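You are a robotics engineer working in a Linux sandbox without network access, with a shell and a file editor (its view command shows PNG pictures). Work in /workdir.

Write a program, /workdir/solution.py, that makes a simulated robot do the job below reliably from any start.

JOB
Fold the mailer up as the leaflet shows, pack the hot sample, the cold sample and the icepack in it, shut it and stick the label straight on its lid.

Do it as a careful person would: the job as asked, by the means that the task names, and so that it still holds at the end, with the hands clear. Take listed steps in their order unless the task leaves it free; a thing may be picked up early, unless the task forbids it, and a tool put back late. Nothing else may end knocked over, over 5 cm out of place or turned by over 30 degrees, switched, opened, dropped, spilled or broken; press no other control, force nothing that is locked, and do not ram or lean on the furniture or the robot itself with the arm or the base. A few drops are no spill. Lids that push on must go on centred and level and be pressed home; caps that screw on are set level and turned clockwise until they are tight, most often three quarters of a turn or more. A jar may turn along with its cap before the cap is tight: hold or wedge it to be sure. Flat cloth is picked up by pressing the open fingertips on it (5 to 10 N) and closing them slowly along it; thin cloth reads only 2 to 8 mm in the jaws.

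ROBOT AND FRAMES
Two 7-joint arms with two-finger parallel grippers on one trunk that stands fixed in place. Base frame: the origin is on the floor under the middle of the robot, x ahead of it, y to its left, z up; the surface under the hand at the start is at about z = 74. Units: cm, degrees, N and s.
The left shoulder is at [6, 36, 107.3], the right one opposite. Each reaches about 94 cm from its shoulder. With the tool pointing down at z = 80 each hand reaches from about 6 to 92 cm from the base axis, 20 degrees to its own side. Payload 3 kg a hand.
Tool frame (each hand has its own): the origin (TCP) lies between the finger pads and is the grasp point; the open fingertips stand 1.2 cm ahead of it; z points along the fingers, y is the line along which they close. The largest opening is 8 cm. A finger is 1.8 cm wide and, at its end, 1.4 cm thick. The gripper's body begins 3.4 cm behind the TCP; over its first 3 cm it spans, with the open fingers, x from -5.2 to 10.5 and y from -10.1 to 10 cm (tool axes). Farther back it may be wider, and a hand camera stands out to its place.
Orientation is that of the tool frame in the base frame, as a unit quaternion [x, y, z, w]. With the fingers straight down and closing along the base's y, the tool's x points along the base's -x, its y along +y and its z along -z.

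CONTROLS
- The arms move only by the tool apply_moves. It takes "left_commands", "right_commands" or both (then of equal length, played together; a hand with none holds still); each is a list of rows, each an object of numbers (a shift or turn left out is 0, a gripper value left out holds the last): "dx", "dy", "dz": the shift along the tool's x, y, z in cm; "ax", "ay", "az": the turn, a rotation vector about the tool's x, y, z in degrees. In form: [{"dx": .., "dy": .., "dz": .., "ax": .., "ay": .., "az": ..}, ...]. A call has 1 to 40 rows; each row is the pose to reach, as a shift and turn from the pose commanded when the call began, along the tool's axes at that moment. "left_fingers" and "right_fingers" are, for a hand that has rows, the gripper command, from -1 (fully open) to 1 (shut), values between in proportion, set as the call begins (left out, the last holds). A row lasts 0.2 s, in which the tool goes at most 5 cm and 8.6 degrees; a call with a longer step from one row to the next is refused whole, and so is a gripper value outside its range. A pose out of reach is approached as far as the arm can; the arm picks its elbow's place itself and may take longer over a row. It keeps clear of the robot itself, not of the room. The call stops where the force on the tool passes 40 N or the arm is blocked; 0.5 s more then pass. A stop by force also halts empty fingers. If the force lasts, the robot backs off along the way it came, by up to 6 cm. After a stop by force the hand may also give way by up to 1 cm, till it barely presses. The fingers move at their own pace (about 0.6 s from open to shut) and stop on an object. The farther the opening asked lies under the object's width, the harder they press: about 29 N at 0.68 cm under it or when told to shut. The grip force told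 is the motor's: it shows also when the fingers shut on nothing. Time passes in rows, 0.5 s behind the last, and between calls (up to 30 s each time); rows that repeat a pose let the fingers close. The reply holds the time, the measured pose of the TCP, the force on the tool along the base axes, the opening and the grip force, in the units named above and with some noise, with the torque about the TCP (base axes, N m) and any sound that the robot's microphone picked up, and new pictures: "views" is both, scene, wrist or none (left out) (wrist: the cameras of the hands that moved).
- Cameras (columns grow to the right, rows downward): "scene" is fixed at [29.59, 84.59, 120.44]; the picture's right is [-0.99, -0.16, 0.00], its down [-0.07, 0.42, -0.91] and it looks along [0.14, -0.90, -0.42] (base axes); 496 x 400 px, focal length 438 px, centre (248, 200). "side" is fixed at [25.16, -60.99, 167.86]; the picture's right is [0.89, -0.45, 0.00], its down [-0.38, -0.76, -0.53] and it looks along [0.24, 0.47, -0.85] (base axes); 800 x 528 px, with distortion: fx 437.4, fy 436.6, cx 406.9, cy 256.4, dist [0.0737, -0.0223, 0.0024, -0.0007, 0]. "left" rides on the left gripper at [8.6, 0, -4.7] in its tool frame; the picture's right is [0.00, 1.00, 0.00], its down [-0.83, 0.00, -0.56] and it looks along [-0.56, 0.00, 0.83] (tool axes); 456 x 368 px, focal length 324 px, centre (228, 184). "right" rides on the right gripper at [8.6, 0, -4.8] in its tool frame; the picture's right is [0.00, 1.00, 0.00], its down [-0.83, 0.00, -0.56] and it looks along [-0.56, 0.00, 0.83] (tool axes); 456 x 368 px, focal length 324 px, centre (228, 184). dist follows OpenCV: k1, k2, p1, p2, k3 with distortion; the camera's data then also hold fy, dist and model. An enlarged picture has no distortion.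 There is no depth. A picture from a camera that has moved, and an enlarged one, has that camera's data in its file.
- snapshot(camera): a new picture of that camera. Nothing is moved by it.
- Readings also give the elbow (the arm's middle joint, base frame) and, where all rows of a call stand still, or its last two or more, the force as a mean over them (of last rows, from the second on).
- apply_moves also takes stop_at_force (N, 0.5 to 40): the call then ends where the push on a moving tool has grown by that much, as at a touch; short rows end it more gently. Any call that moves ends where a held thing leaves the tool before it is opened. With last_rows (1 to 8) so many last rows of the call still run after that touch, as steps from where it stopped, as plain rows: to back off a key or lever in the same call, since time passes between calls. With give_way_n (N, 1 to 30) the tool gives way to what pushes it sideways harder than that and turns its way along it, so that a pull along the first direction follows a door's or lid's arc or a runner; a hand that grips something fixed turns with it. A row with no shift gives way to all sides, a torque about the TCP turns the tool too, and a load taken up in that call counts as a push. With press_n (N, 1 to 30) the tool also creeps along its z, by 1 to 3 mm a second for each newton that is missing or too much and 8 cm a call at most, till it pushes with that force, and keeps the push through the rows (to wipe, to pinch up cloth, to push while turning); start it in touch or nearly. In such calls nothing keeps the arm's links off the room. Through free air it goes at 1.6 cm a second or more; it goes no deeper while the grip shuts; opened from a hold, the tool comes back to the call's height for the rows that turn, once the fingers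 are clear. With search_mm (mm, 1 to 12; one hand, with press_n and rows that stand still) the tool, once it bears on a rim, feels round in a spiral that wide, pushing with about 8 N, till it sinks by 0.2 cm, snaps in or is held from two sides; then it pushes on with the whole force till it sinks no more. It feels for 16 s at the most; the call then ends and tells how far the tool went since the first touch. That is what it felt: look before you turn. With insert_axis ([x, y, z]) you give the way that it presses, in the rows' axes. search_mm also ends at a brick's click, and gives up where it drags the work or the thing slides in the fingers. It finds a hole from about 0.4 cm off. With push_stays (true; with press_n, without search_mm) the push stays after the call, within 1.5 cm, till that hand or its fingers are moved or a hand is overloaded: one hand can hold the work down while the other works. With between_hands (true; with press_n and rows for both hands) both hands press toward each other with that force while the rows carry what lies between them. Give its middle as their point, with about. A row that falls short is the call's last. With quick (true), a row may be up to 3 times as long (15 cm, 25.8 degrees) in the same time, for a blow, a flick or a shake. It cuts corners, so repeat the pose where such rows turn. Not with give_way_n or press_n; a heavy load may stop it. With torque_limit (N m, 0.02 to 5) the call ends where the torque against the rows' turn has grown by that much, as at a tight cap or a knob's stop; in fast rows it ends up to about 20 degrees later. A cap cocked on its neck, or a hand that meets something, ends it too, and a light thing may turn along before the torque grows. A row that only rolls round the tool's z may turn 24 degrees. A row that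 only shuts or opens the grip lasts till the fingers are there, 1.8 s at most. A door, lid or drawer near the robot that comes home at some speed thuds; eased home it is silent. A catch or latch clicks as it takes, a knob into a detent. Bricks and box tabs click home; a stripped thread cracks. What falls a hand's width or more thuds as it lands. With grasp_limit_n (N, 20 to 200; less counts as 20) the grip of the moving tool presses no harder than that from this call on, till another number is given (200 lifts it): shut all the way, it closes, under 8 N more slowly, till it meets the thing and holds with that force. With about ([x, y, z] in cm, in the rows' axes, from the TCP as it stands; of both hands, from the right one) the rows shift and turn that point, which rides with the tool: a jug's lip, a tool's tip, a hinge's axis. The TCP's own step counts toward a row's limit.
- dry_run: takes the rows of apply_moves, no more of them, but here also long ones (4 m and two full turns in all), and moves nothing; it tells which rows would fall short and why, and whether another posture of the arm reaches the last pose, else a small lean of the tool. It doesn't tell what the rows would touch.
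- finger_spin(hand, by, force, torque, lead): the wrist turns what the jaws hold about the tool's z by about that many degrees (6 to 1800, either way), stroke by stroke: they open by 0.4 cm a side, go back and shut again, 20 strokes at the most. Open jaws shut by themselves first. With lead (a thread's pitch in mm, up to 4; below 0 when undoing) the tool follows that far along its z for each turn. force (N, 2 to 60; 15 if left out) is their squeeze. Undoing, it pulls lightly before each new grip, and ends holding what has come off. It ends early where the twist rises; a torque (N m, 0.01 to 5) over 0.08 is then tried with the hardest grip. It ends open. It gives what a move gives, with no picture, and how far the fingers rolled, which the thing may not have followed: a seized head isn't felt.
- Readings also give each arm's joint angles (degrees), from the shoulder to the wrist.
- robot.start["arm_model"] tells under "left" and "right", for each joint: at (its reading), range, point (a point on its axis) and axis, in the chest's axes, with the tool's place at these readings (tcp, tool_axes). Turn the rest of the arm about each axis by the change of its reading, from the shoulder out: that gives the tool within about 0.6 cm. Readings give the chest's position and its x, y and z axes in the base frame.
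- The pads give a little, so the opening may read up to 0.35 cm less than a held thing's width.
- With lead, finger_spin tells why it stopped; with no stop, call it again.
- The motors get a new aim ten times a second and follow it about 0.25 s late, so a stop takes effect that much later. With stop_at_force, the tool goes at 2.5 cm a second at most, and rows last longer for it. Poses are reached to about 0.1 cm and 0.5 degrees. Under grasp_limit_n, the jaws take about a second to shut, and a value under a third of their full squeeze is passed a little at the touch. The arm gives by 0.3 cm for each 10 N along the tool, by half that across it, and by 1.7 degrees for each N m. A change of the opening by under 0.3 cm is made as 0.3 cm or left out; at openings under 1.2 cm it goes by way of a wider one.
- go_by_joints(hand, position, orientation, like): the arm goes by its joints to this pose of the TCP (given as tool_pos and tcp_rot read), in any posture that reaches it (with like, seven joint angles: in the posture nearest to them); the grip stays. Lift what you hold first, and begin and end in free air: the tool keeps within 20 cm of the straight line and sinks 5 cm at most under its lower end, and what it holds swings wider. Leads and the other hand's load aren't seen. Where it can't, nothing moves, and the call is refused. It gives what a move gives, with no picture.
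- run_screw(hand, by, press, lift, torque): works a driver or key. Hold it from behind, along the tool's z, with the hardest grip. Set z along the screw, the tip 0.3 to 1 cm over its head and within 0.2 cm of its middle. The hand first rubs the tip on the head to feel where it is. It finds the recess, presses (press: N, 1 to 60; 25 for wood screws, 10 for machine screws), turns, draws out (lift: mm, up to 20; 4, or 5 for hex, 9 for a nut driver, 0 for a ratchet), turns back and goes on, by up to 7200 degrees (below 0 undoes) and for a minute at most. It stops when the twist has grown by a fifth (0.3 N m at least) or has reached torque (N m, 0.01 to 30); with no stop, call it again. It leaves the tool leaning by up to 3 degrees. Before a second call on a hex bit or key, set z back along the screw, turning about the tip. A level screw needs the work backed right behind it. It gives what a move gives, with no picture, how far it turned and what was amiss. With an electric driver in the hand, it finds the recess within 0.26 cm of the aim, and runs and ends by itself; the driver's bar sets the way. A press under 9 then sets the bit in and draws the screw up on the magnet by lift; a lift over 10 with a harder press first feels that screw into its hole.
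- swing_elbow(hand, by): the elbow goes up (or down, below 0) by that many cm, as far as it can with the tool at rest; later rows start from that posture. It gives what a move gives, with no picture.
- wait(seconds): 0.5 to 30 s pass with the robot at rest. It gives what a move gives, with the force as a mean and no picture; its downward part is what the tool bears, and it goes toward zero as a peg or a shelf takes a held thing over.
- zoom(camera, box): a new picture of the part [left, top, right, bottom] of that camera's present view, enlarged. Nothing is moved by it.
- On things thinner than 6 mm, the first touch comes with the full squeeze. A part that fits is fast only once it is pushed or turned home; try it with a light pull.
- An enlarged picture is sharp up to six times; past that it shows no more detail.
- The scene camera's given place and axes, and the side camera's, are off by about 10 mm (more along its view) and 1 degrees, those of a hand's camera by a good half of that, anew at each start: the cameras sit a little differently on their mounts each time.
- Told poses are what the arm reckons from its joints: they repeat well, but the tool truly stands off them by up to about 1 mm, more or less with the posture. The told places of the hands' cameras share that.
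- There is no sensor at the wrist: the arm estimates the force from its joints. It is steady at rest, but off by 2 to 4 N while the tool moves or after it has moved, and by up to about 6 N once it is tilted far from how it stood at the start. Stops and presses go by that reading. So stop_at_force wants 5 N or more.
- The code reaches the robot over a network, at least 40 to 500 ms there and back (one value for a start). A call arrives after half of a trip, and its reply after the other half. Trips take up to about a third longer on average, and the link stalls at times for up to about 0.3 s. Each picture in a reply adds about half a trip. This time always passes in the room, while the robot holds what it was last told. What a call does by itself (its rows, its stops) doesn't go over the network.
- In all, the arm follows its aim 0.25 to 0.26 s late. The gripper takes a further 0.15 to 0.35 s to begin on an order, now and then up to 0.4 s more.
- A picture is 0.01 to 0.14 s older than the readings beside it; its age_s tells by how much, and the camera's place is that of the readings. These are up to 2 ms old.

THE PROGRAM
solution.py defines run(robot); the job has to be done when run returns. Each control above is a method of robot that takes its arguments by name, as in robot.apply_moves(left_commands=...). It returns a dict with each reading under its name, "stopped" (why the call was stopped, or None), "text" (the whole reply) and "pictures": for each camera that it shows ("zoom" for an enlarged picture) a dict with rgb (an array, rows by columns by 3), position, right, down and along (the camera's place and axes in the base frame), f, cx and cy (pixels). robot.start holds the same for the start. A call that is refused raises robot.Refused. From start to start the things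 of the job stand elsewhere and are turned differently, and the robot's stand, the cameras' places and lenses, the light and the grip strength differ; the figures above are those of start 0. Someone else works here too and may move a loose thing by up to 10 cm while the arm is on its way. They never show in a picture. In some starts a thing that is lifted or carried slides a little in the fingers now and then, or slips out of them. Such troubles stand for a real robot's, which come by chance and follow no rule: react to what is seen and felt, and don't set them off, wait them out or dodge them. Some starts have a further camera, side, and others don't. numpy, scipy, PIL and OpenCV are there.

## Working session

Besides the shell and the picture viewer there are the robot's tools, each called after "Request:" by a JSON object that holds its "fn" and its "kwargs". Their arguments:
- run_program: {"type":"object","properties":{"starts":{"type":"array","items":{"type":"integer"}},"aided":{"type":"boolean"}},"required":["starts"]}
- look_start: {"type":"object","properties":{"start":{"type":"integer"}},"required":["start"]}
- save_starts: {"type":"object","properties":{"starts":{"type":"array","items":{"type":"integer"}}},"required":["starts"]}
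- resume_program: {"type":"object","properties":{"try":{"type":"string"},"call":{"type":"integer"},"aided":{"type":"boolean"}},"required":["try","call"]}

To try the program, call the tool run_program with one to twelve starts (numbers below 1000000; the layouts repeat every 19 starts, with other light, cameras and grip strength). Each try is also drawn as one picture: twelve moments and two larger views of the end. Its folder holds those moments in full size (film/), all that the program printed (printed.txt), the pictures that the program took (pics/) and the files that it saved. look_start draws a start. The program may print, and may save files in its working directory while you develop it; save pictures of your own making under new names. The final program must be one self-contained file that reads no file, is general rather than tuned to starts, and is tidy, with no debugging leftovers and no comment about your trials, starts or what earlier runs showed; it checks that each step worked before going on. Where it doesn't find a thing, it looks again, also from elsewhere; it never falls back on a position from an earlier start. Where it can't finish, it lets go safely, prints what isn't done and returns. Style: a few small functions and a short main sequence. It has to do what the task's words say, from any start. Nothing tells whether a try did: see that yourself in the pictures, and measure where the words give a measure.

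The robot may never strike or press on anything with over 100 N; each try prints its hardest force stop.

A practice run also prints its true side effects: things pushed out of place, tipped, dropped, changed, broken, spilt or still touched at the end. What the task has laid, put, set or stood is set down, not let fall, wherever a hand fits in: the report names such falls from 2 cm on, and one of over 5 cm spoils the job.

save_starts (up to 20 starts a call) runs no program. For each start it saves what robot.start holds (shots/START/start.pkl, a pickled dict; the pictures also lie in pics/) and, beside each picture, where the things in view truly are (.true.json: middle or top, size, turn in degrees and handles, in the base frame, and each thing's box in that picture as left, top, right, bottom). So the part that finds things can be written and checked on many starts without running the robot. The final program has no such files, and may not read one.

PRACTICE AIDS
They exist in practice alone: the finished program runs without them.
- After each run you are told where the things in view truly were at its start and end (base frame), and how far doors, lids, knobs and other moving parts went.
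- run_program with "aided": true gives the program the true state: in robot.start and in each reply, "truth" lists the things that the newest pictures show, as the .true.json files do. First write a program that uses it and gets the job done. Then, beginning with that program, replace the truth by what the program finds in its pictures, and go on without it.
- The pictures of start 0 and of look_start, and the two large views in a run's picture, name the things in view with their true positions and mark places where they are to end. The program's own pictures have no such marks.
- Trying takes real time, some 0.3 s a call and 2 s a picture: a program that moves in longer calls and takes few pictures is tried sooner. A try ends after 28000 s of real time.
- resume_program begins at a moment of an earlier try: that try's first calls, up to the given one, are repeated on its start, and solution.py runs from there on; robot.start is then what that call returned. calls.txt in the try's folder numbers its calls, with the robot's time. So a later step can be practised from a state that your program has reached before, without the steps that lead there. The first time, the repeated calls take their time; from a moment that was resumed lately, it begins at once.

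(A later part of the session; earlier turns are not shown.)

```bash
cd /workdir; ls; ls dev | head -150; wc -l dev/lib0.py dev/lib1.py dev/vis.py dev/steps.py; cat dev/mk.sh; cat dev/lib0.py dev/lib1.py
```

```text
__pycache__
dev
dump.py
pics
runs
shots
solution.py
start0
arms.py
e18.py
e19.py
e24.py
e25.py
e26.py
e27.py
e30.py
e31.py
e32.py
e33.py
e34.py
e35.py
e36.py
e37.py
e38.py
e39.py
e40.py
e41.py
e42.py
e43.py
e44.py
e45.py
e46.py
e47.py
e48.py
e49.py
e50.py
e51.py
e52.py
e53.py
e54.py
e55.py
e56.py
e57.py
e58.py
e59.py
e60.py
e61.py
e62.py
e63.py
e64.py
e65.py
e66.py
e67.py
e68.py
e69.py
e70.py
e71.py
e72.py
e73.py
e74.py
emu.py
kin.py
layouts.py
lib0.py
lib1.py
mk.sh
mont.py
ortho.py
steps.py
t1.py
t2.py
vis.py
   56 dev/lib0.py
   87 dev/lib1.py
   84 dev/vis.py
  315 dev/steps.py
  542 total
#!/bin/bash
cd /workdir; cat dev/lib0.py dev/lib1.py "$@" > solution.py; python3 -m py_compile solution.py
import numpy as np
from scipy.spatial.transform import Rotation as Rot, Slerp
np.set_printoptions(precision=2,suppress=True,linewidth=200)
def unit(v):
    v=np.asarray(v,float); return v/np.linalg.norm(v)
def frame(z,x=None,y=None):
    z=unit(z)
    if x is not None:
        x=unit(np.asarray(x,float)-z*np.dot(x,z)); y=np.cross(z,x)
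    else:
        y=unit(np.asarray(y,float)-z*np.dot(y,z)); x=np.cross(y,z)
    return np.column_stack([x,y,z])
class Bot:
    def __init__(s,robot):
        s.r=robot; s.last=robot.start
        s.cmd={h:s.meas(h) for h in('left','right')}
    def meas(s,h):
        return np.array(s.last[h+'_tool_pos'],float),Rot.from_quat(s.last[h+'_tcp_rot']).as_matrix()
    def go(s,left=None,right=None,step=4.0,turn=8.0,minrows=1,**kw):
        """paths: list of (p,R) waypoints"""
        paths={h:p for h,p in(('left',left),('right',right)) if p is not None}
        n=max(len(p) for p in paths.values())
        for h in paths: paths[h]=[s.cmd[h]]+list(paths[h])+[paths[h][-1]]*(n-len(paths[h]))
        rows={h:[] for h in paths}
        for i in range(n):
            k=minrows
            for h,P in paths.items():
                k=max(k,int(np.ceil(np.linalg.norm(np.subtract(P[i+1][0],P[i][0]))/step)),int(np.ceil(np.degrees(Rot.from_matrix(P[i][1].T@P[i+1][1]).magnitude())/turn)))
            for h,P in paths.items():
                rv=Rot.from_matrix(P[i][1].T@P[i+1][1]).as_rotvec()
                for j in range(1,k+1):
                    t=j/k
                    rows[h].append((np.array(P[i][0])*(1-t)+np.array(P[i+1][0])*t,P[i][1]@Rot.from_rotvec(rv*t).as_matrix()))
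        N=len(next(iter(rows.values())))
        views=kw.pop('views',None)
        for a in range(0,N,40):
            args=dict(kw)
            if views and a+40>=N: args['views']=views
            for h in rows:
                p0,R0=s.cmd[h]; L=[]
                for p,R in rows[h][a:a+40]:
                    d=R0.T@(p-p0); w=np.degrees(Rot.from_matrix(R0.T@R).as_rotvec())
                    L.append(dict(zip(('dx','dy','dz','ax','ay','az'),map(float,[*d,*w]))))
                args[h+'_commands']=L
            s.last=s.r.apply_moves(**args)
            for h in rows: s.cmd[h]=rows[h][a:a+40][-1]
            if s.last['stopped']:
                print('STOPPED',s.last['stopped'])
                for h in s.cmd: s.cmd[h]=s.meas(h)
                break
        for h in rows:
            e=np.linalg.norm(s.meas(h)[0]-s.cmd[h][0])
            if e>1.6:
                print('off',h,round(e,2),s.meas(h)[0],s.cmd[h][0],s.last[h+'_joint angles'],[l for l in s.last['text'].split('\n') if len(l)>70])
                s.cmd[h]=s.meas(h)
        return s.last
Z=np.array([0,0,1.])
def rot(axis,deg): return Rot.from_rotvec(unit(axis)*np.radians(deg)).as_matrix()
class M:
    def __init__(s,c,ang,z=74.0):
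        s.o=np.array([c[0],c[1],z]); s.R=rot(Z,ang); s.u=s.R[:,0]; s.v=s.R[:,1]; s.w=s.R[:,2]; s.ang=ang
    def p(s,u,v,z): return s.o+s.R@np.array([u,v,z],float)
    def loc(s,P): return s.R.T@(np.asarray(P)-s.o)
def truthM(r):
    t=[t for t in r['truth'] if t['name']=='mailer'][0]
    return M(t['centre'],t['yaw']+90)
def at(P,R,off=(0,0,1.2)): return (np.asarray(P,float)-R@np.asarray(off,float),R)
SH={'mailer front wall':'F','mailer back wall':'B','mailer lid':'lid','mailer tuck flap':'tuck'}
def short(n):
    if n in SH: return SH[n]
    w=n.split()[1:]
    return w[0][0].upper()+{'front ear':'fe','back ear':'be','outer wall':'ow','wall top':'wt','inner wall':'iw','lid wing':'wing'}[' '.join(w[1:])]
def show(b,tag,cams=('side',),zoom=None):
    th={}
    for c in cams:
        r=b.r.snapshot(camera=c)
        for t in r.get('truth',[]): th[t['name']]=t
    m=th.get('mailer')
    print(f"[{tag}] t={r.get('time_s')}",(m['centre'],m['yaw'],m['tilt']) if m else None,' '.join(f"{short(n)}={t['now']:.0f}" for n,t in sorted(th.items()) if 'now' in t and abs(t['now'])>0.6),'| flat:',','.join(short(n) for n,t in sorted(th.items()) if 'now' in t and abs(t['now'])<=0.6))
    return th
def forces(b,tag=''):
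    r=b.last
    print('  ',tag,'L',np.array(r['left_tool_pos']),r['left_wrist_force'],'R',np.array(r['right_tool_pos']),r['right_wrist_force'],r['left_opening'],r['right_opening'], [k for k in r if 'sound' in k or 'heard' in k], [l for l in r['text'].split('\n') if 'click' in l or 'sound' in l or 'heard' in l])
def rep(b,m,h,off,tag):
    r=b.last; p,R=b.meas(h); o='left' if h=='right' else 'right'
    th={t['name']:t for t in r.get('truth',[])}
    print(tag,'tip',m.loc(p+R@off),'F',(m.R.T@np.array(r[h+'_wrist_force'])).round(1),'Fo',(m.R.T@np.array(r[o+'_wrist_force'])).round(1),r[h+'_opening'],(m.loc(th['mailer']['centre']).round(1),th['mailer']['yaw'],th['mailer']['tilt']) if 'mailer' in th else '',' '.join(f"{short(n)}={t['now']:.1f}" for n,t in sorted(th.items()) if 'now' in t and abs(t['now'])>1.2 and short(n) not in HIDE),[l for l in r['text'].split('\n') if 'click' in l or 'sound' in l or 'heard' in l] or '',np.round(r[h+'_joint angles']).astype(int).tolist() if JOINTS else '')
JOINTS=False
def rows_for(b,h,poses):
    p0,R0=b.cmd[h]; L=[]
    for p,R in poses:
        d=R0.T@(np.asarray(p)-p0); w=np.degrees(Rot.from_matrix(R0.T@R).as_rotvec())
        L.append(dict(zip(('dx','dy','dz','ax','ay','az'),map(float,[*d,*w]))))
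    return L
def ori(h,yaw,lean,leandir):
    """yaw: camera azimuth turned outward from 'toward the robot'; lean of the body toward azimuth leandir (deg, mirrored for the right)"""
    s=1 if h=='left' else -1
    R=rot(Z,-s*yaw)@frame(-Z,x=[-1,0,0])
    d=np.array([np.cos(np.radians(leandir)),s*np.sin(np.radians(leandir)),0])
    return rot(np.cross(Z,d),lean)@R
def now(b,cams=('side','scene')):
    for c in cams:
        r=b.r.snapshot(camera=c)
        if any(t['name']=='mailer' for t in r['truth']): return truthM(r)
class Fail(Exception): pass
def ok(b):
    if b.last['stopped'] or 'out of reach' in b.last['text']: print([l for l in b.last['text'].split('\n') if len(l)>70 and 'chest' not in l]); raise Fail()
import pickle,glob,copy
def run(robot):
    b=Bot(robot); b.S={}; log=[]
    if robot.start['time_s']>0:
        best=None
        for f in sorted(glob.glob('/workdir/runs/*/state.pkl')):
            for t,me,cmd,S in pickle.load(open(f,'rb')):
                if t<=robot.start['time_s']+0.01 and robot.start['time_s']-t<5 and all(np.linalg.norm(me[h]-b.meas(h)[0])<0.12 for h in me): best=(f,cmd,S)
        if best: b.cmd=dict(best[1]); b.S=best[2]
        print('resumed',best and best[0])
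    go=b.go
    def logged(**k):
        r=go(**k); note()
        odd=[l for l in r['text'].split('\n') if l and not l.startswith(('time_s','left_','right_','chest','stops so','stopped in','left joints','right joints')) and 'png' not in l]
        if odd: print('  TEXT',r['time_s'],odd)
        return r
    def note(): log.append((b.last['time_s'],{h:b.meas(h)[0] for h in b.cmd},dict(b.cmd),copy.deepcopy(b.S)))
    b.go=logged; b.note=note
    try: main(b)
    except Fail: print('ABORT')
    finally: pickle.dump(log,open('state.pkl','wb'))
def ang(b,name,cams=('side','scene','left','right')):
    for c in cams:
        for t in b.r.snapshot(camera=c)['truth']:
            if t['name']=='mailer '+name: return t['now']
def sc(a): a=np.radians(a); return np.sin(a),np.cos(a)
HAND={1:'left',-1:'right'}
def tool(m,s,yaw=0,out=0,back=0):
    """yaw: camera turned outward; out: body leans outward; back: body leans toward the robot"""
    return rot(m.v,-back)@rot(m.u,-s*out)@rot(m.w,-s*yaw)@frame(-m.w,x=-m.u)
def mv(b,s,path,fingers=None,**kw):
    if fingers is not None: kw[HAND[s]+'_fingers']=fingers
    b.go(**{HAND[s]:path},**kw)
    return b.last
def grip(cm): return 1-cm/4
HIDE=set()
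```

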